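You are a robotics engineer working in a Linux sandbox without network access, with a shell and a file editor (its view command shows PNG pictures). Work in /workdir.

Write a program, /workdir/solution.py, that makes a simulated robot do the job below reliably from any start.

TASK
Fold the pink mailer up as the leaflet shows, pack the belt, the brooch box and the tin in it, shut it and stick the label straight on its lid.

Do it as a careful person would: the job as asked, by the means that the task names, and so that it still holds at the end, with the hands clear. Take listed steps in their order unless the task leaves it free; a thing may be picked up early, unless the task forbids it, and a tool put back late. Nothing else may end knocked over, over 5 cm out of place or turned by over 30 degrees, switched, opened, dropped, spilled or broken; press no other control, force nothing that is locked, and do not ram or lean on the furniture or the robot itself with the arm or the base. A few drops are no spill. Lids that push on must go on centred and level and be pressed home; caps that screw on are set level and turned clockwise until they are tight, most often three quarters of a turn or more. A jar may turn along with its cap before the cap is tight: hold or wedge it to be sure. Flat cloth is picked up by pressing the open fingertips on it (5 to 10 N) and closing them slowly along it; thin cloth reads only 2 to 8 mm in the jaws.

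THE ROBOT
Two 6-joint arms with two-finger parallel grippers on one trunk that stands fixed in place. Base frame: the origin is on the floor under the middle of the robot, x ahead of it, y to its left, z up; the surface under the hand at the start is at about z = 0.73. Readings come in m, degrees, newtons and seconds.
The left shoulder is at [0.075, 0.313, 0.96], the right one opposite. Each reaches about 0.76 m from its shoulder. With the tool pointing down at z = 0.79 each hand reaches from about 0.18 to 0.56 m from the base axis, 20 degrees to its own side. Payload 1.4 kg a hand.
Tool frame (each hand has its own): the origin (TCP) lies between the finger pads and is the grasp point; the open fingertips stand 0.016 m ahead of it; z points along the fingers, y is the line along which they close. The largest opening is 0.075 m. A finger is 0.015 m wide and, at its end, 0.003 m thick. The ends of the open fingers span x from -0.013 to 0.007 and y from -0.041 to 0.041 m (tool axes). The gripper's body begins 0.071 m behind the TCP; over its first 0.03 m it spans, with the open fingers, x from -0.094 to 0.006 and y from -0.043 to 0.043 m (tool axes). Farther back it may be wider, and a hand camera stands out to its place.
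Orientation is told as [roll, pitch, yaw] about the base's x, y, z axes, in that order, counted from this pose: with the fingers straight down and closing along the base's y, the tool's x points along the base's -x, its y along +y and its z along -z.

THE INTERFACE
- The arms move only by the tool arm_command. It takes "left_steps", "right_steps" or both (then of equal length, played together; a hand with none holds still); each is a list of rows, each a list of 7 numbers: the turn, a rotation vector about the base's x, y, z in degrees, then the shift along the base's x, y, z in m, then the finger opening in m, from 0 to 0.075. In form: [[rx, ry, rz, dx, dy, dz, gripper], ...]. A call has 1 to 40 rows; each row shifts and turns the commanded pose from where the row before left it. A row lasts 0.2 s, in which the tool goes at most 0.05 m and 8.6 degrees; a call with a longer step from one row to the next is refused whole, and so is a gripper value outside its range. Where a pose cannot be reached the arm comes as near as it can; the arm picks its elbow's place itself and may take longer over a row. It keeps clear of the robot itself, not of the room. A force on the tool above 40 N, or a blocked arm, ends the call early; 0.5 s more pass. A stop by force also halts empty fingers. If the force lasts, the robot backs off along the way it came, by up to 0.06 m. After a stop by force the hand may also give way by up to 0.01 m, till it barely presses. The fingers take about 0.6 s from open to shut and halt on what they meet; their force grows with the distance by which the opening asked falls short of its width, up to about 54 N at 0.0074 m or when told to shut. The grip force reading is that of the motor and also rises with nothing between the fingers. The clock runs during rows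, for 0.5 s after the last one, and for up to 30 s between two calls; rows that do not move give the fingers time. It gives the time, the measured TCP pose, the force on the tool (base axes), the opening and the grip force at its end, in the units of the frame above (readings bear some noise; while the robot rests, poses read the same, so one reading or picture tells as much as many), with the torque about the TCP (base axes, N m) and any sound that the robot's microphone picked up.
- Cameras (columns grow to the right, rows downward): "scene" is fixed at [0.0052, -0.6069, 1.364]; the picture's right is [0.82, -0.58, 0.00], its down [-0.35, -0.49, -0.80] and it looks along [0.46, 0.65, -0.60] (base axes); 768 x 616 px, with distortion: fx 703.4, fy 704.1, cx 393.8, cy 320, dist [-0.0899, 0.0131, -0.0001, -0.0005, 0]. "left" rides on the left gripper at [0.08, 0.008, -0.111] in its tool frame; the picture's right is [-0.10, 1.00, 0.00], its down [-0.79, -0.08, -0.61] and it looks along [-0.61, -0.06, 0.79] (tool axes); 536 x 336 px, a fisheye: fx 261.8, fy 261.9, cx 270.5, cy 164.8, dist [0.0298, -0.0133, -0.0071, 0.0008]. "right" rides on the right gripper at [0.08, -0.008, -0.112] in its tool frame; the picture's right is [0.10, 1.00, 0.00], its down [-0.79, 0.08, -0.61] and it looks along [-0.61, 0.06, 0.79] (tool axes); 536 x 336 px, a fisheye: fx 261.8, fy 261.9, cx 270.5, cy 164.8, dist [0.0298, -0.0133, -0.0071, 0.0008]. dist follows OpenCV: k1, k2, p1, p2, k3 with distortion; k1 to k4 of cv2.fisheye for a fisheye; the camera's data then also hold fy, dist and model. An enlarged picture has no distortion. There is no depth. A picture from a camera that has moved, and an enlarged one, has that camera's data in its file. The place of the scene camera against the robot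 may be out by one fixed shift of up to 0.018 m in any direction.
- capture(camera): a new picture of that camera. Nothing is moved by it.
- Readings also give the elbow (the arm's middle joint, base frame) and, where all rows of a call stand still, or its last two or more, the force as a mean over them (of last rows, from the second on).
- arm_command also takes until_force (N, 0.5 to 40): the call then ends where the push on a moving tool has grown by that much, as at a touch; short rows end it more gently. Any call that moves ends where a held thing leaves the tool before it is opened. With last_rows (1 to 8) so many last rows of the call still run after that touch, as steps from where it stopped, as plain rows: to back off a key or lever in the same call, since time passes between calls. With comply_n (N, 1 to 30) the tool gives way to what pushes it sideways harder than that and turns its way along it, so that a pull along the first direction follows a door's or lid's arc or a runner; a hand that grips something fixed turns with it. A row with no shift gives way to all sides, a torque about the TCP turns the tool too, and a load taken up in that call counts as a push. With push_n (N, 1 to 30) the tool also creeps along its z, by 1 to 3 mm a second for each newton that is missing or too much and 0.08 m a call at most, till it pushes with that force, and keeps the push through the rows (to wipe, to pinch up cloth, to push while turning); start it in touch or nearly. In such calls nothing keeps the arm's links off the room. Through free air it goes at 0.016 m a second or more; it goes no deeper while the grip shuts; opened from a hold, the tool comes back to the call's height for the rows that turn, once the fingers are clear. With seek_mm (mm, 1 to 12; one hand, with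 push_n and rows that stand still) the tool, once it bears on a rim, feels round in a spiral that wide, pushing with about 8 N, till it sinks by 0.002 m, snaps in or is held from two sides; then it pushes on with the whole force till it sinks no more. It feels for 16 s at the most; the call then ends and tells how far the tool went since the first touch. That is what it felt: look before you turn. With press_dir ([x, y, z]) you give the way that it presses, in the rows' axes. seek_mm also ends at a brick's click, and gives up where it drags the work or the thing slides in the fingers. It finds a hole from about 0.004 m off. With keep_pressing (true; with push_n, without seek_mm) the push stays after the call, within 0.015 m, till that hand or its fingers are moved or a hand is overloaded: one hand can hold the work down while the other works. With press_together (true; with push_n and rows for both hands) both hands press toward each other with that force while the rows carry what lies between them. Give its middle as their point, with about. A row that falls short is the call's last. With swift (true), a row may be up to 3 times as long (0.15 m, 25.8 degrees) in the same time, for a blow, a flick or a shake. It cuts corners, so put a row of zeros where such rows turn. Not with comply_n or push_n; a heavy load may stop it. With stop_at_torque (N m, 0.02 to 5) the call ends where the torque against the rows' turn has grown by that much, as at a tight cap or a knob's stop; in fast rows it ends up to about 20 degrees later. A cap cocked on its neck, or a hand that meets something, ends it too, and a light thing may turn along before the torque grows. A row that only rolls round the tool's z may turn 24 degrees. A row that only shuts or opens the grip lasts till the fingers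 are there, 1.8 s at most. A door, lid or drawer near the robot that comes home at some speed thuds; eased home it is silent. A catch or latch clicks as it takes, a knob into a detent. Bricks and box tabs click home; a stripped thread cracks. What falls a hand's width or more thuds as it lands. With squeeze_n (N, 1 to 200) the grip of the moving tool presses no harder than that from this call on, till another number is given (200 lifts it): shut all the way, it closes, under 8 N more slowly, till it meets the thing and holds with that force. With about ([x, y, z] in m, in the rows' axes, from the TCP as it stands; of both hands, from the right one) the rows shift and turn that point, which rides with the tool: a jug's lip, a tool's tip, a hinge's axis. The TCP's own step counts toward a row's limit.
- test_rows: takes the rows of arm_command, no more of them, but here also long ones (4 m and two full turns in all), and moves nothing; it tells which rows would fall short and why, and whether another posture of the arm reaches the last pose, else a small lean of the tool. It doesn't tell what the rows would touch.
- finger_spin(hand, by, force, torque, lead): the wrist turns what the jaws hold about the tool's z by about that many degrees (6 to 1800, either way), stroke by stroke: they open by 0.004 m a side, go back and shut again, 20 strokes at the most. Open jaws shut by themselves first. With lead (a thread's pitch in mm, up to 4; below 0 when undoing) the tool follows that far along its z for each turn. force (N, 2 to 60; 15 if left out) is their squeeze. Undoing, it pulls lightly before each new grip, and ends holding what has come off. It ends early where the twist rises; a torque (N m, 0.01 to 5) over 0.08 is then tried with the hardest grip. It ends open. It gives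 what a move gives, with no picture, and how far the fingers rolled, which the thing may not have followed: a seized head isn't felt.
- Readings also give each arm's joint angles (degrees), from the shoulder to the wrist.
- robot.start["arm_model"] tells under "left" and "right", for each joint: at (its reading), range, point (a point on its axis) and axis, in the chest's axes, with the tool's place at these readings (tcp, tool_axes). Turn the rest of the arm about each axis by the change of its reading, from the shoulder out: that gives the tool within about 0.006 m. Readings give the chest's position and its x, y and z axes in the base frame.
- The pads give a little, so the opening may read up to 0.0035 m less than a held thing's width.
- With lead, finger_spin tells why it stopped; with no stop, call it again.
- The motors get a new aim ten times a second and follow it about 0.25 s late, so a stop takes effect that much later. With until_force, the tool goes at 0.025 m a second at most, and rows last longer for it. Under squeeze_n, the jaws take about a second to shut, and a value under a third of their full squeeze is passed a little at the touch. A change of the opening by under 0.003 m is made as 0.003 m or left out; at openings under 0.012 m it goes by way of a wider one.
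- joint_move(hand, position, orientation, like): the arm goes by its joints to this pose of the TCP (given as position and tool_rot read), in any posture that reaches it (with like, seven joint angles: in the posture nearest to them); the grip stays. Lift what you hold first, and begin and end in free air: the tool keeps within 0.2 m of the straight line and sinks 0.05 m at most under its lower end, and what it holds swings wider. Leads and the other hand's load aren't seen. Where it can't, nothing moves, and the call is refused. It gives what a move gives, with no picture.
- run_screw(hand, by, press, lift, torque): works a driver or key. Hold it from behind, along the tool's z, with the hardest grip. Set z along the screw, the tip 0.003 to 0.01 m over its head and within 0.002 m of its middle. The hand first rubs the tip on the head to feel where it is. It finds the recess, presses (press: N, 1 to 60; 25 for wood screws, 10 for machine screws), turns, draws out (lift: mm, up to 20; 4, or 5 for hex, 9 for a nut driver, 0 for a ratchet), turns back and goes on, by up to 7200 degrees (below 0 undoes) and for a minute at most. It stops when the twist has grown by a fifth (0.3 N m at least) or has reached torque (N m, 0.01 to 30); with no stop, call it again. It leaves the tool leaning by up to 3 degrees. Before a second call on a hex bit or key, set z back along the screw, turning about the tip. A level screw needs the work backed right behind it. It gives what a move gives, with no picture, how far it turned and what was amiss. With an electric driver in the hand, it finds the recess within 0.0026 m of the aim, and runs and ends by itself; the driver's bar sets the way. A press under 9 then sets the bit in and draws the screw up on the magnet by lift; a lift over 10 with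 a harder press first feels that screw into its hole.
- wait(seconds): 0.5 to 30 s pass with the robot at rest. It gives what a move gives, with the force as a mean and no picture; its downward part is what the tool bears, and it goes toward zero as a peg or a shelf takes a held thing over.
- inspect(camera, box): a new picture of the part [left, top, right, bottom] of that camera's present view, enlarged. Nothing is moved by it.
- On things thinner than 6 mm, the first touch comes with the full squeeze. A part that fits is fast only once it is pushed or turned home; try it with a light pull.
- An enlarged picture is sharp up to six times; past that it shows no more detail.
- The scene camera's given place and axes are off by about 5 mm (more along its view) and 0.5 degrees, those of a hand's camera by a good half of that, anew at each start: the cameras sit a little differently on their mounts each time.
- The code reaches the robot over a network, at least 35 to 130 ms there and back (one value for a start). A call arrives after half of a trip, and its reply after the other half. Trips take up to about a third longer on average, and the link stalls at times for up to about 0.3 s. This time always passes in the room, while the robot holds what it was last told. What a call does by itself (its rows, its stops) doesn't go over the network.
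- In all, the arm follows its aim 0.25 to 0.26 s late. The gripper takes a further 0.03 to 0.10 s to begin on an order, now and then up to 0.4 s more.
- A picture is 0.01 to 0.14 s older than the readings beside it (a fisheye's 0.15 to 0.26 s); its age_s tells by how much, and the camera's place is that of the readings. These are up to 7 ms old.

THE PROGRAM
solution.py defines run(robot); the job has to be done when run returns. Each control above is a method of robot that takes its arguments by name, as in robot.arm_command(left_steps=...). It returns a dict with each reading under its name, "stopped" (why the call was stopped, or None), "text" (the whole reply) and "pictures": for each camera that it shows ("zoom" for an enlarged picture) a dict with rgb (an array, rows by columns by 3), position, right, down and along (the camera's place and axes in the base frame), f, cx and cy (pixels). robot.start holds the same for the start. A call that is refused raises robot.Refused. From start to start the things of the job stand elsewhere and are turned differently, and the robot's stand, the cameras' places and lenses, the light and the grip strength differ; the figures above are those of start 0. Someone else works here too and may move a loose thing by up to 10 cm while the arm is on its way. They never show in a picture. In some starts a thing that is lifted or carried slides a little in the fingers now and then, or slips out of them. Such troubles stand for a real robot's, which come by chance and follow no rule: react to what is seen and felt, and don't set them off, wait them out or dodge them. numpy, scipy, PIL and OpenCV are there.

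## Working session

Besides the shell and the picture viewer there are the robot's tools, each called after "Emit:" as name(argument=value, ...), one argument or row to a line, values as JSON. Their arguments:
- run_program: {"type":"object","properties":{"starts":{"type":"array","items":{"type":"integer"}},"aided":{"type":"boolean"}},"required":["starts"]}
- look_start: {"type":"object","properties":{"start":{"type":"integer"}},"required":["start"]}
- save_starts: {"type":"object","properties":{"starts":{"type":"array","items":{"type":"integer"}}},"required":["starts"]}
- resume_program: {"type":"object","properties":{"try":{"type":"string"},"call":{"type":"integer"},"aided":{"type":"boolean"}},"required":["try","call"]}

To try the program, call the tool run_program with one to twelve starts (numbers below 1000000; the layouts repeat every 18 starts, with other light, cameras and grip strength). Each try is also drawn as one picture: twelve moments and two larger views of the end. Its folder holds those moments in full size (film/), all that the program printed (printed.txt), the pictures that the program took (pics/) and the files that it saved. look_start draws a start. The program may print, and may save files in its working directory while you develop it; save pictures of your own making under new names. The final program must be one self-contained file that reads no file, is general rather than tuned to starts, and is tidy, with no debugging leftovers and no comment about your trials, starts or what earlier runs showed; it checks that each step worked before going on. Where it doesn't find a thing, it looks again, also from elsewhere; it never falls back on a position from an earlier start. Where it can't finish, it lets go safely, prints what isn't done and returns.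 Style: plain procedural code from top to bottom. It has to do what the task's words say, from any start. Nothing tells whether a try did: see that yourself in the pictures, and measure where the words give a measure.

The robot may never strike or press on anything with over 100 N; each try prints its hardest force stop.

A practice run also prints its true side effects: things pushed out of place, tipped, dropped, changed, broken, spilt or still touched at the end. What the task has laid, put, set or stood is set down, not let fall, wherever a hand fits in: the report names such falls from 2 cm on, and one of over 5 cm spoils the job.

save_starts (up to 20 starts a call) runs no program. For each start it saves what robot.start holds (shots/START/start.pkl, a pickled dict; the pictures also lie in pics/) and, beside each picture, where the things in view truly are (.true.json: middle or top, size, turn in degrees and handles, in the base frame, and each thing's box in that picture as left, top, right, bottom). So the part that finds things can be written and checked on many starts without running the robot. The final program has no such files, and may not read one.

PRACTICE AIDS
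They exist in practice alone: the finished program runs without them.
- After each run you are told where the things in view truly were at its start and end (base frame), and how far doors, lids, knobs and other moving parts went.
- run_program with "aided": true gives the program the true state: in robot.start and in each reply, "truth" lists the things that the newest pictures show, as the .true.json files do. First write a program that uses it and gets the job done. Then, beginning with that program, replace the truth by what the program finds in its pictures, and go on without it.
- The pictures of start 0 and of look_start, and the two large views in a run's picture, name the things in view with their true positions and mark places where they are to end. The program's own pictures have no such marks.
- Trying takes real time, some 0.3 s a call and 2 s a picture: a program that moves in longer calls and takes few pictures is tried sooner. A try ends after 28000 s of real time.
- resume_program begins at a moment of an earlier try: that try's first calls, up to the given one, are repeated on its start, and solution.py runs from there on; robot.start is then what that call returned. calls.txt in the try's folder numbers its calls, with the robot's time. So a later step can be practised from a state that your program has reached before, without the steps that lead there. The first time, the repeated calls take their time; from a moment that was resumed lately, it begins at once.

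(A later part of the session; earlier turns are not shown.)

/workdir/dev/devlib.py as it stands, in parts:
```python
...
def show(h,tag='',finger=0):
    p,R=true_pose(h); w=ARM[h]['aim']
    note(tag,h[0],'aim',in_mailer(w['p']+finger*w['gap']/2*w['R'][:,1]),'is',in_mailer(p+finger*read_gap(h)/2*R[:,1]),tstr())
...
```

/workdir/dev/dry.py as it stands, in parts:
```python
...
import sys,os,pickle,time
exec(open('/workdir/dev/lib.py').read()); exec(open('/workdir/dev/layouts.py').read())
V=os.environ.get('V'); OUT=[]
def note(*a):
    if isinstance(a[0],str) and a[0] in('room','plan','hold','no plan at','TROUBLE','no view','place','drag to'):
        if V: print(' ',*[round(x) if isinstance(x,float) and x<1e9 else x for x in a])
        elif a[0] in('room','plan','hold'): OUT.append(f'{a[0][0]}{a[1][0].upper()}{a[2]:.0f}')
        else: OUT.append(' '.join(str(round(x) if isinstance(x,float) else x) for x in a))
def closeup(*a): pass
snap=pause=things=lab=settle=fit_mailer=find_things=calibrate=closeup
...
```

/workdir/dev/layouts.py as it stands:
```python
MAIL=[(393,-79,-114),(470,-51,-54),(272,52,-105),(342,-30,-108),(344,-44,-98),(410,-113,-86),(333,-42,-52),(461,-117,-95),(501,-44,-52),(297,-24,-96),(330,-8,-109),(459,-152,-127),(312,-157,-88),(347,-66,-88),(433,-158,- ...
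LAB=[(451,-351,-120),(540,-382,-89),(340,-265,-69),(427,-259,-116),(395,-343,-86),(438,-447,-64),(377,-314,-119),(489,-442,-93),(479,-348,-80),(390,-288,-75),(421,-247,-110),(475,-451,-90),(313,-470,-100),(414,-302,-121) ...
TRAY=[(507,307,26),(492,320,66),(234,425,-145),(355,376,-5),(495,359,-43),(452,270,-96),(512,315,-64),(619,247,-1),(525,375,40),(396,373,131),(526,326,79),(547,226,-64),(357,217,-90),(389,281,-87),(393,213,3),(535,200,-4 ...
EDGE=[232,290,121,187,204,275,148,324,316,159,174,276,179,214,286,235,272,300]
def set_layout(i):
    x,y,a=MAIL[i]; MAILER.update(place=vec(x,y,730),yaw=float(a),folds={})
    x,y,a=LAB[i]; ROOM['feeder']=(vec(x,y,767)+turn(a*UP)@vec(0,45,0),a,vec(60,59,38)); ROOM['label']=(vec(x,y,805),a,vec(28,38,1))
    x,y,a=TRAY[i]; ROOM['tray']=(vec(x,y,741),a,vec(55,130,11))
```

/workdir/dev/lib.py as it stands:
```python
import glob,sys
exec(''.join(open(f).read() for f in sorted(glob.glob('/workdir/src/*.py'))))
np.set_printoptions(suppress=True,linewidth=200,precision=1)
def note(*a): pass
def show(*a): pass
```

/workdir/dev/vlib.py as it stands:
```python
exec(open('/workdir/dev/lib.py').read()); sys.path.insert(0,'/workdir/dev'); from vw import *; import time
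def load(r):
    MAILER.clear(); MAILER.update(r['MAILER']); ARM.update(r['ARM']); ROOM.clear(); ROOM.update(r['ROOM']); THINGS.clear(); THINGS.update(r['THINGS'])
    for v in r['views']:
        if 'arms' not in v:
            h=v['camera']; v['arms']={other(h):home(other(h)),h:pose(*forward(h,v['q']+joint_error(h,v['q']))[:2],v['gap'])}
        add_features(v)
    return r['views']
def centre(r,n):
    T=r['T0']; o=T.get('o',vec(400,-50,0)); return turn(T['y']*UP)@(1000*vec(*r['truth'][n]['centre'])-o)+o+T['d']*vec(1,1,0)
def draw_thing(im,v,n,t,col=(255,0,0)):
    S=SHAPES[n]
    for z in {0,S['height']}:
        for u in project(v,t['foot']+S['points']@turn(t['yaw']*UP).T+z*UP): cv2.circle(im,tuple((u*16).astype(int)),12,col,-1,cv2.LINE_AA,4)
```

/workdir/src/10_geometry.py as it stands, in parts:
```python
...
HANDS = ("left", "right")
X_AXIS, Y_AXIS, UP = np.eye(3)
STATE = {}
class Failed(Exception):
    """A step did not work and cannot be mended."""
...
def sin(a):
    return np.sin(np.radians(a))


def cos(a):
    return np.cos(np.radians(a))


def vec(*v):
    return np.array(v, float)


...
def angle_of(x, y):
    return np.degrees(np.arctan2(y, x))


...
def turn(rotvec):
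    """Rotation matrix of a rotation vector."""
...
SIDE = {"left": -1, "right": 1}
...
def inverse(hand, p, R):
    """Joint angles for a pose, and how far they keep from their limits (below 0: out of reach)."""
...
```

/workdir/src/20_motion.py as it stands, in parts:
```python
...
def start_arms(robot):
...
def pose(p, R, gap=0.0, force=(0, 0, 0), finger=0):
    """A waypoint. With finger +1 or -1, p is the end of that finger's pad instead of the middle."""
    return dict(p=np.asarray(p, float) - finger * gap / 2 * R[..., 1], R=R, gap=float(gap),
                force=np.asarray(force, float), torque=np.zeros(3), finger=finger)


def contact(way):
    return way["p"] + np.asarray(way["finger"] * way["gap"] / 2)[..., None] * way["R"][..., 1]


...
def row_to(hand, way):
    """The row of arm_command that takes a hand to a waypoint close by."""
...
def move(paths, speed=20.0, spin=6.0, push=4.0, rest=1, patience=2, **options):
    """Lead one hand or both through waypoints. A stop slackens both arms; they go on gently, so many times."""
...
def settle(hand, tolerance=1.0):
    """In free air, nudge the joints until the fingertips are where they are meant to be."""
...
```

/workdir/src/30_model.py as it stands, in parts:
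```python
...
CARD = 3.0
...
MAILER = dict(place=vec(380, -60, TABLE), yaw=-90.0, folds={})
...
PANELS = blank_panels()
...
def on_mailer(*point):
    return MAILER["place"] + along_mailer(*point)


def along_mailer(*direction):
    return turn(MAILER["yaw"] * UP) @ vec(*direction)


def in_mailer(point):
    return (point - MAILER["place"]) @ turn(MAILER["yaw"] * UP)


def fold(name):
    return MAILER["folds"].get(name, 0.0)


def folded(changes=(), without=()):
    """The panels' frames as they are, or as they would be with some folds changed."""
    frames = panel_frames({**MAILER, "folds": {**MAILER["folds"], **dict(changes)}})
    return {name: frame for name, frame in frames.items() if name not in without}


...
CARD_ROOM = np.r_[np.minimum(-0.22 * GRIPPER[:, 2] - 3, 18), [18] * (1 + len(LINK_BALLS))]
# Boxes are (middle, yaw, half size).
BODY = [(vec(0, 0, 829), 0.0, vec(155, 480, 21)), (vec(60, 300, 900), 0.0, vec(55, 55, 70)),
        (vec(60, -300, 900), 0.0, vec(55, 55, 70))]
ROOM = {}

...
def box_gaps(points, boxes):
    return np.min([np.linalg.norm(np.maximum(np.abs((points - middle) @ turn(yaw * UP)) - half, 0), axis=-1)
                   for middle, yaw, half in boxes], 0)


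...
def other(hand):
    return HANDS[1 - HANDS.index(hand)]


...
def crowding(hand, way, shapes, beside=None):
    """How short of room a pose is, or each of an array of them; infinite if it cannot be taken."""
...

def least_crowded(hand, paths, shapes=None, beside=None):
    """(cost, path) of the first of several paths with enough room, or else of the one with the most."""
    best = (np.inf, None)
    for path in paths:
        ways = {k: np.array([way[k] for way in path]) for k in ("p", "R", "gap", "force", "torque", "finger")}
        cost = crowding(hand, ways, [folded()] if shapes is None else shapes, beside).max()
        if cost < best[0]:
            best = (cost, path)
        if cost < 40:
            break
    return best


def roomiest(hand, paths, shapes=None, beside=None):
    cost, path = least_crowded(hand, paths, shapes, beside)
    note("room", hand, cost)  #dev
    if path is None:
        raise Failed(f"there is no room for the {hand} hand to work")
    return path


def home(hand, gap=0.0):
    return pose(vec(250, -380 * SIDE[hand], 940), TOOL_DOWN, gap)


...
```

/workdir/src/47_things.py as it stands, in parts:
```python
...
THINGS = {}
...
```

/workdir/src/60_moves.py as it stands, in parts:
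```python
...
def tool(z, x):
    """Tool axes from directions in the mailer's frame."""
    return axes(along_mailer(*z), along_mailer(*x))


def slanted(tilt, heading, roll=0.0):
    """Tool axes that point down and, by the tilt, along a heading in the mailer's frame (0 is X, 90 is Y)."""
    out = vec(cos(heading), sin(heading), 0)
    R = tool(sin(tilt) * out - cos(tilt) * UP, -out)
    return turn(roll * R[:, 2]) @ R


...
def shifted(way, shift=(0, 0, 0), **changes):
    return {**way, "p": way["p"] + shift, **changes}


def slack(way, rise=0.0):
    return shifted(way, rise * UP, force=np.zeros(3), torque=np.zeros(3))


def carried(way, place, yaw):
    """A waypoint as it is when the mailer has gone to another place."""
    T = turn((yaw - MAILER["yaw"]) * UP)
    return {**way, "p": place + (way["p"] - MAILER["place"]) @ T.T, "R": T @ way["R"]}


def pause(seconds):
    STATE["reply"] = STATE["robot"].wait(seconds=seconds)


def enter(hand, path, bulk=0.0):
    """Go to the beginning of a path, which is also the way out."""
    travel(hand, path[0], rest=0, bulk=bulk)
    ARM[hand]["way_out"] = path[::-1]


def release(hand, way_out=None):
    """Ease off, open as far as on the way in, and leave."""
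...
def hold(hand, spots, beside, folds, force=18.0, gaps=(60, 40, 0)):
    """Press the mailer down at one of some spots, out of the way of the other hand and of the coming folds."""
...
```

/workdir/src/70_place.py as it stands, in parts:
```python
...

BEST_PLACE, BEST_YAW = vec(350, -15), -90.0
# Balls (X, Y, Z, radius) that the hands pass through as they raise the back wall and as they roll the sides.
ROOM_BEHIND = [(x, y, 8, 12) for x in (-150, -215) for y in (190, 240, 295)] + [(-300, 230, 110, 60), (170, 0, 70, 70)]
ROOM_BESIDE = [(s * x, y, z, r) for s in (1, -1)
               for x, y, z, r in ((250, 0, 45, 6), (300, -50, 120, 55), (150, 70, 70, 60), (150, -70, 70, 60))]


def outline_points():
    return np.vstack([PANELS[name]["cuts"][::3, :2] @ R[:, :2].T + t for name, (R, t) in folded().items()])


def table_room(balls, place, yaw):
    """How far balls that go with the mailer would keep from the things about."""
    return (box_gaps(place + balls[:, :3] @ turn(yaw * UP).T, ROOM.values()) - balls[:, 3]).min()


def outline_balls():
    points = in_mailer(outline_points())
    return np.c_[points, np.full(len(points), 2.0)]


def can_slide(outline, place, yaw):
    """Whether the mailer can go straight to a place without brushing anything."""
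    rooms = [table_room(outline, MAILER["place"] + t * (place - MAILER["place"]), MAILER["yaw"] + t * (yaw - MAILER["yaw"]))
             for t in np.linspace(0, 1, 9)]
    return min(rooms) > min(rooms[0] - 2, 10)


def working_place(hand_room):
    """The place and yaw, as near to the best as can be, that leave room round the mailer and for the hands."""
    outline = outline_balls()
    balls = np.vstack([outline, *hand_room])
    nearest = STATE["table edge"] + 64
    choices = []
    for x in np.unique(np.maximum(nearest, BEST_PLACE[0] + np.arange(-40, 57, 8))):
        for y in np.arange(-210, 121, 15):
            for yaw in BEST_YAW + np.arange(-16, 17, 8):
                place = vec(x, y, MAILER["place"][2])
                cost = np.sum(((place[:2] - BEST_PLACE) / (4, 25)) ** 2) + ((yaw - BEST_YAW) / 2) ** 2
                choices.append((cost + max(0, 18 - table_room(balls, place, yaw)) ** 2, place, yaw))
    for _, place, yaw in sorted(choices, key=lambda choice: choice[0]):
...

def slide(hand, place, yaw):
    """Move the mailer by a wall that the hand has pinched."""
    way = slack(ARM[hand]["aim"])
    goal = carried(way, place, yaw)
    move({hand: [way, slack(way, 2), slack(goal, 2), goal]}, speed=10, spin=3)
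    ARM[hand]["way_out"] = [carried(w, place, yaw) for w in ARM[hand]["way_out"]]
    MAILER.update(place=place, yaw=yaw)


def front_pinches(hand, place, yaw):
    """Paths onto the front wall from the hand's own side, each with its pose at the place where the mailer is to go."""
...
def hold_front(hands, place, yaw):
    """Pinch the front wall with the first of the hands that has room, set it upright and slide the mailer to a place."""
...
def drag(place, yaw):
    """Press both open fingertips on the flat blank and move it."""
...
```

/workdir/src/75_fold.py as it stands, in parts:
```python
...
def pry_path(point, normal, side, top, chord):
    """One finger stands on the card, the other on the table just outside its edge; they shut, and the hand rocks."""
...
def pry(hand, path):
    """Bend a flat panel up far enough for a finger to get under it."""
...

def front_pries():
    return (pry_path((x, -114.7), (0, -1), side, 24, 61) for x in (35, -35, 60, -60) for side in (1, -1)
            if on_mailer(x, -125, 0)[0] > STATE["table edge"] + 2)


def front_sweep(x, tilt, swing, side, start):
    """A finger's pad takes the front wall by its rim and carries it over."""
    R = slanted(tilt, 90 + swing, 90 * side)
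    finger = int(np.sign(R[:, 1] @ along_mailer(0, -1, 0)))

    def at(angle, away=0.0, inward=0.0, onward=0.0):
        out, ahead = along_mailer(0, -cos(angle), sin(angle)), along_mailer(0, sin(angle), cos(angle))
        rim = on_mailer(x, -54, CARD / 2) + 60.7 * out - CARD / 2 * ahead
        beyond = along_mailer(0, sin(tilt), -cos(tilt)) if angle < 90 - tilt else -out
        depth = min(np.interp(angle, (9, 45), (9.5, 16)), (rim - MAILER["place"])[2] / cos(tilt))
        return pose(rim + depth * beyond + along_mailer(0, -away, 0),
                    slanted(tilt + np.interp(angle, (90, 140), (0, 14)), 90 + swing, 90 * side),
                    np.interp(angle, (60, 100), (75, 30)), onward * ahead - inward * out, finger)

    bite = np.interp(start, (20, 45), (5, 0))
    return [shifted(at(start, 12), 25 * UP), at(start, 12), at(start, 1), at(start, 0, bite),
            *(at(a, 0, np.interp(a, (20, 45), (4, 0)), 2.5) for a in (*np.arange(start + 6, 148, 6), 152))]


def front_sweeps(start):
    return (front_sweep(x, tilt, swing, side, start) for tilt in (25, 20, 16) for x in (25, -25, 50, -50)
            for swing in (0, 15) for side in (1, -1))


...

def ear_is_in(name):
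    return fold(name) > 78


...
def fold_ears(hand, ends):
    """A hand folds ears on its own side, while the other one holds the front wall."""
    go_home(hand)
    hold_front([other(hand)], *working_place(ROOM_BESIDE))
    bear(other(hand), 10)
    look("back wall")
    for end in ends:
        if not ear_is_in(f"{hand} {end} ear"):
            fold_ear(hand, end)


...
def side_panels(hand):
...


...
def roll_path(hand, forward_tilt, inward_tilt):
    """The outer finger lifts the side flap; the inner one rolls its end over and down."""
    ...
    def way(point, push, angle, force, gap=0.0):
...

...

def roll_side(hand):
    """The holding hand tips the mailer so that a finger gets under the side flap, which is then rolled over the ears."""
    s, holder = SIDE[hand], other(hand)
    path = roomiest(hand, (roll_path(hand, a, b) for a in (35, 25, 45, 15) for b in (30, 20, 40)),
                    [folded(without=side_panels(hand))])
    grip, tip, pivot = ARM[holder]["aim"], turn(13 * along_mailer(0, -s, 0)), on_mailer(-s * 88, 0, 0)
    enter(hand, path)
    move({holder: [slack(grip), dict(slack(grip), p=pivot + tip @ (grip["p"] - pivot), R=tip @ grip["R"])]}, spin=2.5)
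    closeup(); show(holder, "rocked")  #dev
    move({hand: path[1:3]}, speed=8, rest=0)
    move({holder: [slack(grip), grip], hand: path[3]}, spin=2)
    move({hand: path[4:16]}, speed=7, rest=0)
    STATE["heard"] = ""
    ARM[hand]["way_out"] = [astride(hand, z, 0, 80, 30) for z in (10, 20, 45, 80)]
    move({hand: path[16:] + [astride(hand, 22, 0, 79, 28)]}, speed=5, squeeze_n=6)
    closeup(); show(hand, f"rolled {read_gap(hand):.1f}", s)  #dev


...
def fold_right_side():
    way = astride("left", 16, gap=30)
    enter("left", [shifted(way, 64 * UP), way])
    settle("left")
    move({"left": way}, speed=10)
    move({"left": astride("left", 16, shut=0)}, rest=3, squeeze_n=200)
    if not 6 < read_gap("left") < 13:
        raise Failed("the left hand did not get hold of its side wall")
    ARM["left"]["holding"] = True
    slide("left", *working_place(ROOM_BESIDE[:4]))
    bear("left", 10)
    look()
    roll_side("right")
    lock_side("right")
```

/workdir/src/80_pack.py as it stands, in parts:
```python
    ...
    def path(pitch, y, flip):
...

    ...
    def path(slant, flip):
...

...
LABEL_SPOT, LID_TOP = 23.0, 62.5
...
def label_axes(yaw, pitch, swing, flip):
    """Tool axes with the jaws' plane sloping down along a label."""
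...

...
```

View /workdir/tmp/a.png

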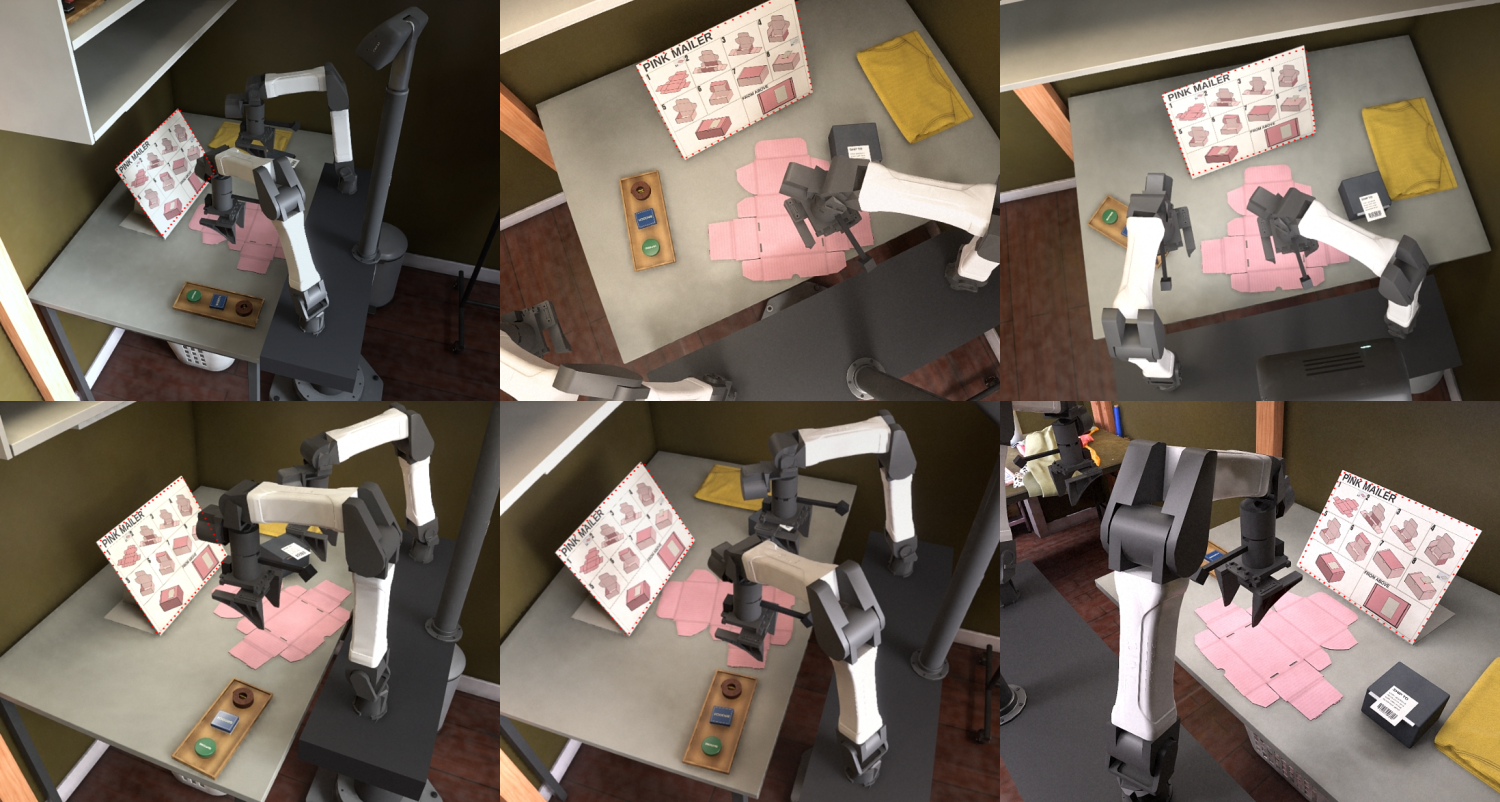

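```bash
cd /workdir; export OMP_NUM_THREADS=1 OPENBLAS_NUM_THREADS=1; python3 - <<'E'
import re
def sub(f,a,b,n=1):
    s=open(f).read(); assert a in s,(f,a); open(f,'w').write(s.replace(a,b))
def between(f,a,b,new):
    s=open(f).read(); i=s.index(a); j=s.index(b,i) if b else len(s); open(f,'w').write(s[:i]+new+s[j:])
f='src/30_model.py'
between(f,'# Boxes are (middle, yaw','ROOM = {}','''# Boxes are (middle, axes, half size).
BODY = [(vec(0, 0, 829), np.eye(3), vec(155, 480, 21)), *((vec(60, y, 900), np.eye(3), vec(55, 55, 70)) for y in (300, -300))]
''')
sub(f,'''np.abs((points - middle) @ turn(yaw * UP)) - half, 0), axis=-1)
                   for middle, yaw, half in boxes], 0)''','''np.abs((points - middle) @ R) - half, 0), axis=-1)
                   for middle, R, half in boxes], 0)''')
sub(f,'''def least_crowded(''','''def stacked(ways):
    """Waypoints, or waypoints of arrays, as one waypoint of arrays."""
    return {key: np.array([way[key] for way in ways]) for key in ("p", "R", "gap", "force", "torque", "finger")}


def least_crowded(''')
sub(f,'''        ways = {k: np.array([way[k] for way in path]) for k in ("p", "R", "gap", "force", "torque", "finger")}
        cost = crowding(hand, ways,''','''        cost = crowding(hand, stacked(path),''')
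sub('src/60_moves.py','''"R": T @ way["R"]}''','''"R": T @ way["R"], "force": way["force"] @ T.T}''')
f='src/70_place.py'
between(f,'BEST_PLACE, BEST_YAW','def slide(','''BEST_PLACE, BEST_YAW = vec(350, -15), -90.0
BASE_CORNERS = [(-70, -56, 0), (70, -56, 0)]


def outline_points():
    return np.vstack([PANELS[name]["cuts"][::3, :2] @ R[:, :2].T + t for name, (R, t) in folded().items()])


def can_slide(outline, place, yaw):
    """Whether the mailer can go straight to a place without brushing anything."""
    places = [(MAILER["place"] + t * (place - MAILER["place"]), MAILER["yaw"] + t * (yaw - MAILER["yaw"])) for t in np.linspace(0, 1, 9)]
    rooms = box_gaps(np.array([p + outline @ turn(a * UP).T for p, a in places]), ROOM.values()).min(1)
    return rooms.min() > min(rooms[0] - 2, 10) and rooms[-1] > min(rooms[0] - 1, 14)


def work(hand, paths, stride=3):
    """A hand with the paths that it may choose from, thinned out."""
    return hand, stacked([stacked(path[1::stride] + path[-1:]) for path in paths])


def holds(hand, spot, force):
    """The work of holding the mailer down at a spot, from the hand's own side."""
    return work(hand, [[pose(on_mailer(*spot, CARD), slanted(tilt, 90 + SIDE[hand] * heading, roll), 0, -force * UP)]
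                       for tilt in (10, 25, 40) for heading in (30, 70, 110) for roll in (-60, 0, 60)])


def crowding_at(place, yaw, works, limit=np.inf):
    """How short of room the hands would be at their works, if the mailer lay at a place."""
    worst = 0.0
    for hand, ways in works:
        ways = carried(ways, place, yaw)
        reached = np.flatnonzero(inverse(hand, ways["p"], ways["R"])[1].min(1) > 3)
        least = np.inf
        for first in range(0, len(reached), 12):
            if least > 15:
                some = {key: value[reached[first:first + 12]] for key, value in ways.items()}
                least = min(least, crowding(hand, some, [], []).max(1).min())
        worst = max(worst, least)
        if worst >= limit:
            break
    return worst


def find_place(options, supported=BASE_CORNERS, toll=0.0):
    """(place, yaw, number of the option) with the most room for one of some lists of works; a move costs a toll."""
    outline, here = in_mailer(outline_points()), vec(*MAILER["place"][:2], MAILER["yaw"])
    spots = np.stack(np.meshgrid(np.arange(270, 481, 8), np.arange(-210, 151, 15), np.arange(-130, -49, 8)), -1).reshape(-1, 3)
    spots = np.vstack([here, spots])
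    costs = (((spots - (*BEST_PLACE, BEST_YAW)) / (10, 25, 4)) ** 2).sum(1) + 0.05 * np.linalg.norm(spots - here, axis=1)
    costs[1:] += toll
    least, best = 1500.0, None
    for i in np.argsort(costs):
        if costs[i] >= least:
            break
        place, yaw = vec(*spots[i, :2], MAILER["place"][2]), float(spots[i, 2])
        if (place + supported @ turn(yaw * UP).T)[:, 0].min() > STATE["table edge"] + 6 * (i > 0) and can_slide(outline, place, yaw):
            for number, works in enumerate(options):
                cost = costs[i] + 30 * number + crowding_at(place, yaw, works, least - costs[i])
                if cost < least:
                    least, best = cost, (place, yaw, number)
    if best is None:
        raise Failed("there is no place where the hands have room")
    note("place", least, *best)  #dev
    return best


def is_here(place, yaw):
    return np.linalg.norm(place - MAILER["place"]) < 1 and abs(yaw - MAILER["yaw"]) < 1


''')
f='src/75_fold.py'
between(f,'def front_pries():','def front_sweep(','''def front_pries(places=(35, -35)):
    return [pry_path((x, -114.7), (0, -1), side, 24, 61) for x in places for side in (1, -1)]


''')
between(f,'def front_sweeps(','def ear_is_in','''def front_sweeps(hand, start):
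    s = SIDE[hand]
    return (front_sweep(s * x, tilt, s * swing, side, start) for tilt in (25, 20, 16) for x in (25, -25, 50, -50)
            for swing in (0, 15) for side in (1, -1))


def raise_front_wall():
    """One hand pries the wall up and then carries it over, while the other one holds the base."""
    start, hands = fold("front wall"), HANDS[::-1]
    options = [[holds(other(hand), (0, 30), 20), work(hand, front_sweeps(hand, max(start, 9)))] for hand in hands]
    if start < 5:
        options = [works + [work(hand, front_pries())] for hand, works in zip(hands, options)]
    place, yaw, number = find_place(options, [(-35, -127, 0), (35, -127, 0)] if start < 5 else BASE_CORNERS, 150 if start < 5 else 900)
    hand = hands[number]
    if not is_here(place, yaw):
        drag(place, yaw)
    elif start < 5:
        pry(hand, roomiest(hand, front_pries()))
        MAILER["folds"]["front wall"] = 9.0
    else:
        sweep_front_wall(hand, roomiest(hand, front_sweeps(hand, start), [], []))


def sweep_front_wall(hand, path):
    x = in_mailer(path[0]["p"])[0]
    enter(hand, path)
    hold(other(hand), [(0.5 * x, 30), (-0.3 * x, 30)], path[::4] + path[-1:], [{"front wall": a} for a in (90, 120, 142)], 20, (0,))
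    move({hand: path[1]}, speed=5)
    settle(hand)
    move({hand: path[2:4]}, speed=3, push=2)
    snap(hand); show(hand, "touch", path[0]["finger"])  #dev
    move({hand: path[4:]}, speed=6)
    pause(5)
    closeup(); show(hand, "swept", path[0]["finger"])  #dev
    back = [way for way in path[::-1] if in_mailer(contact(way))[1] > -75]
    release(hand, back + [shifted(back[-1], 45 * UP)])
    MAILER["folds"]["front wall"] = 82.0


def back_pries(hand):
    return [pry_path((99 * SIDE[hand], 111.6), (0, 1), side, 28, 58) for side in (1, -1)]


def back_sweep(s, pitches, swings, last_reach, start):
    """The shut fingers slide flat under the lid's far end and carry the lid, and with it the back wall, over."""
    def at(angle, x, force=0.7):
        r = np.interp(angle, (0, 30, 120, 138), (186, 188, 178, last_reach))
        pitch, swing = (np.interp(angle, (50, 130), values) for values in (pitches, swings))
        return pose(on_mailer(s * x, 54 + r * cos(angle), max(6, r * sin(angle))),
                    tool((-s * cos(pitch) * cos(swing), cos(pitch) * sin(swing), -sin(pitch)), -Y_AXIS),
                    0, force * along_mailer(0, -sin(angle), cos(angle)))

    begin = max(0, start - 14)
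    angles = [a for a in (*range(10, 131, 10), 138) if a > begin]
    return [shifted(at(begin, 95, 0), 30 * UP if start < 20 else along_mailer(50 * s, 0, 0)), at(begin, 95, 0), at(begin, 56, 0),
            *(at(a, np.interp(a, (0, 30), (57, 45))) for a in angles), at(142, 45, 2), at(146, 45, 3)]


def back_sweeps(hand, start):
    return (back_sweep(SIDE[hand], (pitch, last[0]), (swing, last[1]), reach, start) for reach in (85, 105)
            for pitch in (24, 28, 32) for swing in (15, 25, 35, 45) for last in ((55, 0), (50, 15), (65, 15)))


def raise_back_wall():
    """One hand pries the wall up by an ear and then carries it over by the lid."""
    flat, start = fold("back wall") < 6.5, fold("back wall") + 0.6 * fold("lid")
    options = [[work(hand, back_pries(hand))] * flat + [holds(other(hand), (-160 * SIDE[hand], 0), 16),
                                                        work(hand, back_sweeps(hand, max(start, 9)))] for hand in HANDS]
    place, yaw, number = find_place(options, toll=120 if flat else 900)
    hand = HANDS[number]
    if not is_here(place, yaw):
        hold_front(HANDS[::-1], place, yaw)
    elif flat:
        pry(hand, roomiest(hand, back_pries(hand)))
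        MAILER["folds"]["back wall"] = 9.0
    else:
        sweep_back_wall(hand, roomiest(hand, back_sweeps(hand, start), [], []), start < 30)


def sweep_back_wall(hand, path, unbroken):
    """The lid's weight and the crease's spring are too much for a hold on a side flap, until the crease has been broken."""
    holder, s = other(hand), SIDE[other(hand)]
    angles = np.array([angle_of(*(in_mailer(way["p"])[1:] - (54, 0))) for way in path])
    enter(hand, path)
    if unbroken:
        first = [way for way, angle in zip(path, angles) if angle < 95]
        hold(holder, [(0, -10), (30 * s, -10)], first[::3] + first[-1:], [{"back wall": a, "lid": 6} for a in (70, 86)], 16)
        move({hand: path[1]}, speed=6)
        settle(hand)
        move({hand: path[2]}, speed=4)
        move({hand: first[3:]}, speed=10)
        closeup(); show(hand, "first")  #dev
        move({hand: [slack(way) for way in first[:4:-1]]}, speed=12)
        release(holder)
        MAILER["folds"]["back wall"] = 45.0
    rest = path[6:] if unbroken else path[1:]
    hold(holder, [(s * x, y) for x, y in ((170, 0), (150, 0), (160, -15), (185, -10))], rest[::3] + rest[-1:],
         [{"back wall": a} for a in (70, 90, 110, 125, 140, 150)], 16, (60, 45))
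    move({hand: rest}, speed=10)
    pause(5)
    closeup(); show(hand, "swept")  #dev
    back = [way for way, angle in zip(path[2:], angles[2:]) if angle > 62][::-1]
    release(hand, back + [shifted(back[-1], along_mailer(-70 * s, 0, 20))])
    MAILER["folds"].update({"back wall": 80.0, "lid": 0.0})


# ---------------------------------------------------------------- the ears and the sides

def place_for_sides(hands):
    """Where these hands can take the front wall and roll their sides."""
    here = MAILER["place"], MAILER["yaw"]
    works = [work(hand, paths) for hand in hands for paths in (roll_paths(hand), front_pinches(hand, *here))]
    return find_place([works])[:2]


''')
sub(f,'*working_place(ROOM_BESIDE))','*place_for_sides(HANDS))')
sub(f,'*working_place(ROOM_BESIDE[:4]))','*place_for_sides(["right"]))')
sub(f,'''def roll_side(hand):''','''def roll_paths(hand):
    return (roll_path(hand, a, b) for a in (35, 25, 45, 15) for b in (30, 20, 40))


def roll_side(hand):''')
sub(f,'''roomiest(hand, (roll_path(hand, a, b) for a in (35, 25, 45, 15) for b in (30, 20, 40)),
                    [folded(without=side_panels(hand))])''','''roomiest(hand, roll_paths(hand), [folded(without=side_panels(hand))])''')
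s=open('src/47_things.py').read()
s+='''

def furnish():
    """Boxes round the things that the hands and the mailer are to keep clear of."""
    def box(name, middle, half, lean=0.0):
        R = turn(THINGS[name]["yaw"] * UP) @ turn(lean * X_AXIS)
        return THINGS[name]["foot"] + R @ vec(*middle), R, vec(*half)

    ROOM.update(tray=box("tray", (0, 0, 11), (55, 130, 11)), leaflet=box("leaflet", (0, 148, -5), (210, 149, 5), 62),
                feeder=box("label", (0, 45, -38), (60, 59, 38)), label=box("label", (0, 0, 0), (28, 38, 1)))
'''
open('src/47_things.py','w').write(s)
between('dev/layouts.py','def set_layout','','''LEAF=[(678,-86,-93),(762,-70,-94),(565,-33,-99),(660,-34,-90),(651,-56,-83),(745,-165,-84),(618,-49,-99),(761,-141,-97),(766,-21,-92),(611,0,-93),(652,-63,-85),(740,-149,-86),(617,-244,-97),(684,-121,-76),(724,-139,-93),(720,-207,-80),(730,-80,-96),(768,8,-93)]
def set_layout(i):
    x,y,a=MAIL[i]; MAILER.update(place=vec(x,y,730),yaw=float(a),folds={})
    for n,T,z in(('label',LAB,805.5),('tray',TRAY,730),('leaflet',LEAF,730)): THINGS[n]=dict(foot=vec(*T[i][:2],z),yaw=T[i][2])
    furnish()
''')
E
cat > dev/dryall.sh <<'E'
#!/bin/bash
# dryall.sh last [A B]
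export OMP_NUM_THREADS=1 OPENBLAS_NUM_THREADS=1; cd /workdir
python3 dev/dry.py ${2:-0,1,2,3,4,5,6,7,8} $1 > tmp/d1.txt 2>&1 & python3 dev/dry.py ${3:-9,10,11,12,13,14,15,16,17} $1 > tmp/d2.txt 2>&1; wait
cat tmp/d1.txt tmp/d2.txt | sed -E 's/ +/ /g; s/ 730\.//g; s/do_//; s/\[ /[/g; s/(place [0-9]+ \[[^]]*\] -?[0-9]+ [01])( [rph][LR][0-9]+)* place [0-9]+ \[[^]]*\] -?[0-9]+ [01] /\1\2 /; s/ [rph][LR][0-9]{1,2}\b//g; s/place /@/g; s/\.([] ])/\1/g' | awk '/^layout/{printf "\n%s",$0;next}{printf " |%s",$0}'; echo
E
chmod +x dev/dryall.sh; time dev/dryall.sh 3
```

```text
layout 0 (393, -79, -114) | front_wall @61 [393 -79] -114 0 hL486 (4s) | back_wall @125 [358 -45] -90 0 @2 [358 -45] -90 0 hR248 (7s)
layout 1 (470, -51, -54) | front_wall @230 [438 -30] -90 0 @78 [438 -30] -90 0 (5s) | back_wall @108 [438 -30] -90 1 (5s)
layout 2 (272, 52, -105) | front_wall @276 [302 45] -58 1 @123 [302 45] -58 1 hRinf FAILED there is no room for the right hand to hold the mailer
layout 3 (342, -30, -108) | front_wall @21 [342 -30] -108 0 hL559 !!['right'][-33 -43 101]-13 (5s) | back_wall @21 [342 -30] -108 0 hR125 (6s)
layout 4 (344, -44, -98) | front_wall @6 [344 -44] -98 0 hL251 !!['right'][-25 -42 101]-1 (4s) | back_wall @16 [344 -44] -98 0 hR126 (4s)
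layout 5 (410, -113, -86) | front_wall @206 [422 -30] -90 0 @52 [422 -30] -90 0 (4s) | back_wall @82 [422 -30] -90 1 (5s)
layout 6 (333, -42, -52) | front_wall @94 [333 -42] -52 0 (5s) | back_wall @129 [326 0] -90 0 @6 [326 0] -90 0 hR242 (6s)
layout 7 (461, -117, -95) | front_wall @300 [470 -60] -90 0 @147 [470 -60] -90 0 hL246 (4s) | back_wall @177 [470 -60] -90 1 (5s)
layout 8 (501, -44, -52) | front_wall @313 [470 -30] -74 0 @160 [470 -30] -74 0 (4s) | back_wall @140 [390 -15] -90 0 @16 [390 -15] -90 0 hR219 (5s)
layout 9 (297, -24, -96) | front_wall @204 [318 0] -106 0 @52 [318 0] -106 0 hLinf FAILED there is no room for the left hand to hold the mailer
layout 10 (330, -8, -109) | front_wall @27 [330 -8] -109 0 hL505 !!['right'][-58 -43 101]-19 (5s) | back_wall @27 [330 -8] -109 0 hR125 (6s)
layout 11 (459, -152, -127) | front_wall @223 [422 -105] -82 0 @69 [422 -105] -82 0 (4s) | back_wall @99 [422 -105] -82 1 (5s)
layout 12 (312, -157, -88) | front_wall @165 [342 -75] -98 0 @10 [342 -75] -98 0 hL226 (5s) | back_wall @10 [342 -75] -98 0 hR131 (6s)
layout 13 (347, -66, -88) | front_wall @153 [358 -30] -90 0 @1 [358 -30] -90 0 (5s) | back_wall @1 [358 -30] -90 0 hR157 (4s)
layout 14 (433, -158, -78) | front_wall @111 [433 -158] -78 0 (2s) | back_wall @185 [366 -150] -90 1 @32 [366 -150] -90 0 hR298 (8s)
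layout 15 (377, -116, -81) | front_wall @29 [377 -116] -81 0 (3s) | back_wall @66 [377 -116] -81 1 (5s)
layout 16 (414, -95, -99) | front_wall @56 [414 -95] -99 0 hL303 (3s) | back_wall @125 [350 -30] -90 0 @0 [350 -30] -90 0 hR246 (6s)
layout 17 (442, -47, -81) | front_wall @91 [442 -47] -81 0 (3s) | back_wall @130 [374 -15] -90 0 @6 [374 -15] -90 0 hR212 (6s)
real	1m30.340s
user	2m38.529s
sys	0m14.826s
```

```bash
cd /workdir; export OMP_NUM_THREADS=1 OPENBLAS_NUM_THREADS=1; cat > dev/ed.py <<'E'
import os; os.chdir('/workdir')
def sub(f,a,b):
    s=open(f).read(); assert a in s,(f,a); open(f,'w').write(s.replace(a,b))
def between(f,a,b,new):
    s=open(f).read(); i=s.index(a); j=s.index(b,i) if b else len(s); open(f,'w').write(s[:i]+new+s[j:])
GEO,MOT,MOD,VIS,LOOK,THI,STA,MOV,PLA,FOLD,PACK,RUN=['src/'+n+'.py' for n in '10_geometry 20_motion 30_model 40_vision 45_look 47_things 50_start 60_moves 70_place 75_fold 80_pack 99_run'.split()]
E
python3 - <<'E'
exec(open('/workdir/dev/ed.py').read())
between(PLA,'def work(','def find_place','''def work(hand, paths, spot=None, force=16):
    """A hand, the paths that it may choose from, and the poses in which the other hand could hold a spot down meanwhile."""
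    paths, s = list(paths), SIDE[other(hand)]
    holds = spot and stacked([pose(on_mailer(*spot, CARD), slanted(tilt, 90 + s * heading, roll), 0, -force * UP)
                              for tilt in (12, 34) for heading in (30, 80, 130, 180) for roll in (-60, 0, 60, 180)])
    return dict(hand=hand, paths=paths, ways=stacked([stacked(path[::3] + path[-1:]) for path in paths]), holds=holds)


def some(ways, which):
    return {key: value[which] for key, value in ways.items()}


def choose(job, place, yaw, limit=np.inf):
    """How short of room the hands would be at a work if the mailer lay at a place, and by which path."""
    hand, ways, best = job["hand"], carried(job["ways"], place, yaw), (limit, None)
    reached = np.flatnonzero(inverse(hand, ways["p"], ways["R"])[1].min(1) > 3)
    for first in range(0, len(reached), 12):
        batch = reached[first:first + 12]
        for cost, i in zip(crowding(hand, some(ways, batch), [], []).max(1), batch):
            if job["holds"] and cost < best[0] - 10:
                cost += crowding(other(hand), carried(job["holds"], place, yaw), [], [some(ways, (i, k)) for k in (0, -3, -1)]).min()
            if cost < best[0] - 10:
                best = (cost, job["paths"][i])
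            if best[0] < 15:
                return best
    return best


def best_path(job):
    cost, path = choose(job, MAILER["place"], MAILER["yaw"])
    note("room", job["hand"], cost)  #dev
    if path is None:
        raise Failed(f"there is no room for the {job['hand']} hand to work")
    return path


''')
sub(PLA,'''                cost = costs[i] + 30 * number + crowding_at(place, yaw, works, least - costs[i])
''','''                cost = costs[i] + 30 * number
                for job in works:
                    cost += choose(job, place, yaw, least - cost + 1)[0] if cost < least else 0
''')
between(FOLD,'    options = [[holds(other(hand), (0, 30)','    place, yaw','''    options = [[work(hand, front_pries())] * (start < 5) + [work(hand, front_sweeps(hand, max(start, 9)), (0, 30), 20)] for hand in hands]
''')
sub(FOLD,"roomiest(hand, front_sweeps(hand, start), [], []))","best_path(options[number][-1]))")
between(FOLD,'    options = [[work(hand, back_pries','    place, yaw','''    options = [[work(hand, back_pries(hand))] * flat + [work(hand, back_sweeps(hand, max(start, 9)), (-160 * SIDE[hand], 0))] for hand in HANDS]
''')
sub(FOLD,"roomiest(hand, back_sweeps(hand, start), [], []), start < 30)","best_path(options[number][-1]), start < 30)")
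sub(FOLD,"def front_pries(places=(35, -35)):","def front_pries():")
sub(FOLD,"for x in places for side","for x in (35, -35) for side")
sub(FOLD,"start < 5:\n        pry","start < 5:\n        pry")
sub(FOLD,"start, hands = fold(\"front wall\"), HANDS[::-1]","start, hands = float(fold(\"front wall\")), HANDS[::-1]")
sub(FOLD,"flat, start = fold(\"back wall\") < 6.5,","flat, start = bool(fold(\"back wall\") < 6.5),")
E
time dev/dryall.sh 3
```

```text
layout 0 (393, -79, -114) | front_wall @108 [393 -79] -114 0 (6s) | back_wall @124 [350 -30] -90 0 @0 [350 -30] -90 0 hR246 (6s)
layout 1 (470, -51, -54) | front_wall @230 [438 -30] -90 0 @78 [438 -30] -90 0 (5s) | back_wall @108 [438 -30] -90 1 (5s)
layout 2 (272, 52, -105) | front_wall @275 [302 45] -58 0 rR181 @121 [302 45] -58 0 (9s) | back_wall @147 [302 45] -58 0 hR193 hR102 (5s)
layout 3 (342, -30, -108) | front_wall @51 [342 -30] -108 1 (5s) | back_wall @21 [342 -30] -108 0 hR125 (6s)
layout 4 (344, -44, -98) | front_wall @57 [344 -44] -98 1 (5s) | back_wall @6 [344 -44] -98 0 hR126 (5s)
layout 5 (410, -113, -86) | front_wall @206 [422 -30] -90 0 @52 [422 -30] -90 0 (3s) | back_wall @84 [422 -30] -90 1 (4s)
layout 6 (333, -42, -52) | front_wall @103 [333 -42] -52 0 (4s) | back_wall @96 [333 -42] -52 0 hR164 !!['left'][-95 240 6]-9 !!['left'][-56 240 6]-8 (5s)
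layout 7 (461, -117, -95) | front_wall @300 [470 -60] -90 0 @147 [470 -60] -90 0 (4s) | back_wall @162 [398 -30] -90 0 @38 [398 -30] -90 0 hR248 !!['left'][-95 240 6]-11 !!['left'][-56 240 6]-8 (6s)
layout 8 (501, -44, -52) | front_wall @313 [470 -30] -74 0 @160 [470 -30] -74 0 (4s) | back_wall @140 [390 -15] -90 0 @16 [390 -15] -90 0 hR219 (5s)
layout 9 (297, -24, -96) | front_wall @223 [326 30] -66 0 @55 [326 30] -66 0 (9s) | back_wall @48 [326 30] -66 0 hR190 (6s)
layout 10 (330, -8, -109) | front_wall @58 [330 -8] -109 1 (5s) | back_wall @27 [330 -8] -109 0 hR125 (5s)
layout 11 (459, -152, -127) | front_wall @223 [422 -105] -82 0 @69 [422 -105] -82 0 (4s) | back_wall @99 [422 -105] -82 1 (5s)
layout 12 (312, -157, -88) | front_wall @174 [342 -75] -90 0 @20 [342 -75] -90 0 (5s) | back_wall @6 [342 -75] -90 0 hR158 (5s)
layout 13 (347, -66, -88) | front_wall @157 [358 -30] -90 0 @5 [358 -30] -90 0 (5s) | back_wall @2 [358 -30] -90 0 hR157 (6s)
layout 14 (433, -158, -78) | front_wall @111 [433 -158] -78 0 (2s) | back_wall @184 [358 -150] -90 1 @30 [358 -150] -90 0 hR298 (5s)
layout 15 (377, -116, -81) | front_wall @29 [377 -116] -81 0 (3s) | back_wall @59 [377 -116] -81 1 hR163 !!['left'][-95 240 6]-11 !!['left'][-56 240 6]-3 hR130 (6s)
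layout 16 (414, -95, -99) | front_wall @56 [414 -95] -99 0 (3s) | back_wall @125 [350 -30] -90 0 @0 [350 -30] -90 0 hR246 (6s)
layout 17 (442, -47, -81) | front_wall @91 [442 -47] -81 0 (3s) | back_wall @130 [374 -15] -90 0 @6 [374 -15] -90 0 hR212 (5s)
real	1m34.534s
user	2m45.628s
sys	0m16.368s
```

```bash
cd /workdir; export OMP_NUM_THREADS=1 OPENBLAS_NUM_THREADS=1; python3 - <<'E'
exec(open('/workdir/dev/ed.py').read())
sub(PLA,"stacked(path[::3] + path[-1:])","stacked(path[1:3] + path[4::3] + path[-1:])")
E
cat > tmp/l1.py <<'E'
exec(open('/workdir/dev/vlib.py').read()); exec(open('/workdir/dev/layouts.py').read())
class Rb: start=pickle.load(open('/workdir/shots/16/start.pkl','rb'))
start_arms(Rb()); [row_to(h,home(h)) for h in HANDS]
SW=(-75,-60,-45,-30,-15,0,15,30,45,60,75)
print('swing',SW)
for i in range(18):
    set_layout(i); L=THINGS['label']; del ROOM['label']; m,R,h=ROOM['feeder']; ROOM['feeder']=(m+R@vec(0,5,-4),R,h-(0,5,4))
    grip=L['foot']+turn(L['yaw']*UP)@vec(0,-25,4); s=''
    for flip in(1,-1):
      s+=' | '
      for sw in SW:
        ok=[p for p in(32,40,48,56,64) for w in [pose(grip,label_axes(L['yaw'],p,sw,flip),24)] if crowding('right',stacked([w,shifted(w,-30*w['R'][:,2]),shifted(w,62*UP)]),[]).max()<120]
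        s+=f'{ok[0] if ok else "..":>3}'
    print(f'{i:2} {str(LAB[i]):18}',s)
ROOM.clear()
for place in((350,-15,-90),(350,45,-90),(350,-100,-90),(400,-60,-90),(320,0,-90),(350,-15,-70),(350,-15,-110)):
    MAILER.update(place=vec(*place[:2],730),yaw=place[2],folds={k:90 for k in PANELS}); s=''
    for flip in(1,-1):
      s+=' | '
      for sw in SW:
        ok=[]
        for p in (32,40,48,56,64):
            R=label_axes(MAILER['yaw'],p,sw,flip); W=stacked([pose(on_mailer(22,36-62*cos(a),LID_TOP+62*sin(a)),R) for a in (p+4,8)]+[pose(on_mailer(22,-55,74),R,10)])
            if crowding('right',W,[folded()]).max()<120: ok.append(p)
        s+=f'{ok[0] if ok else "..":>3}'
    print(f'{str(place):21}',s)
E
python3 tmp/l1.py
```

```text
swing (-75, -60, -45, -30, -15, 0, 15, 30, 45, 60, 75)
 0 (451, -351, -120)   |  .. .. 32 32 32 32 32 40 40 32 .. |  .. .. .. .. .. .. 40 32 32 32 ..
 1 (540, -382, -89)    |  .. 32 32 32 32 32 32 .. .. .. .. |  .. 32 32 32 32 32 32 32 32 .. ..
 2 (340, -265, -69)    |  .. .. 48 56 64 64 .. .. .. .. .. |  .. .. .. 64 64 48 32 32 32 .. ..
 3 (427, -259, -116)   |  .. .. .. 32 32 32 32 48 56 56 48 |  .. .. .. .. .. .. .. 56 40 .. ..
 4 (395, -343, -86)    |  .. 32 32 40 48 56 64 .. .. .. .. |  .. .. 40 56 48 40 32 32 32 .. ..
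 5 (438, -447, -64)    |  .. .. .. .. .. .. .. .. .. .. .. |  .. 48 40 32 32 32 32 .. .. .. ..
 6 (377, -314, -119)   |  .. .. 32 32 32 32 48 56 64 56 .. |  .. .. .. .. .. .. 56 56 48 .. ..
 7 (489, -442, -93)    |  .. 32 32 32 32 32 32 .. .. .. .. |  .. 32 32 32 32 32 32 32 32 .. ..
 8 (479, -348, -80)    |  .. 32 32 32 32 32 .. .. .. .. .. |  .. 32 32 32 32 32 32 32 32 .. ..
 9 (390, -288, -75)    |  .. 32 32 40 56 56 .. .. .. .. .. |  .. .. 48 56 56 40 32 32 32 .. ..
10 (421, -247, -110)   |  .. .. 32 32 32 32 32 48 56 48 40 |  .. .. .. .. .. .. 48 48 40 32 ..
11 (475, -451, -90)    |  .. 32 32 32 32 32 .. .. .. .. .. |  .. 32 32 32 32 32 32 32 32 .. ..
12 (313, -470, -100)   |  .. 32 48 56 64 .. .. .. .. .. .. |  .. .. 64 64 56 48 48 32 32 .. ..
13 (414, -302, -121)   |  .. .. 40 32 32 32 32 48 56 56 48 |  .. .. .. .. .. .. .. 56 48 .. ..
14 (428, -461, -113)   |  .. 32 32 32 32 32 40 32 .. .. .. |  .. .. .. 32 40 32 32 32 32 32 ..
15 (462, -370, -107)   |  .. 32 32 32 32 32 32 32 32 .. .. |  .. .. .. .. 32 32 32 32 32 32 ..
16 (493, -339, -94)    |  .. 32 32 32 32 32 32 32 .. .. .. |  .. .. .. 32 32 32 32 32 32 32 ..
17 (542, -240, -121)   |  .. .. .. 32 32 32 32 32 32 40 48 |  .. .. .. .. .. .. .. 32 32 32 ..
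(350, -15, -90)        |  .. .. .. 56 40 40 40 40 48 56 .. |  .. .. .. .. .. .. .. .. .. .. ..
(350, 45, -90)         |  .. .. .. .. 40 40 40 40 40 48 .. |  .. .. .. .. .. .. .. .. .. .. ..
(350, -100, -90)       |  .. .. .. 56 40 40 40 56 64 .. 56 |  .. .. .. .. .. .. .. 64 .. .. ..
(400, -60, -90)        |  .. .. .. 56 32 32 32 32 40 48 56 |  .. .. .. .. .. .. .. 40 .. .. ..
(320, 0, -90)          |  .. .. .. 56 56 56 56 56 56 64 .. |  .. .. .. .. .. .. .. .. .. .. ..
(350, -15, -70)        |  .. .. .. 56 40 40 40 40 40 40 56 |  .. .. .. .. .. 40 40 40 .. .. ..
(350, -15, -110)       |  .. .. .. .. 40 40 48 48 48 56 .. |  .. .. .. .. .. .. .. .. .. .. ..
```

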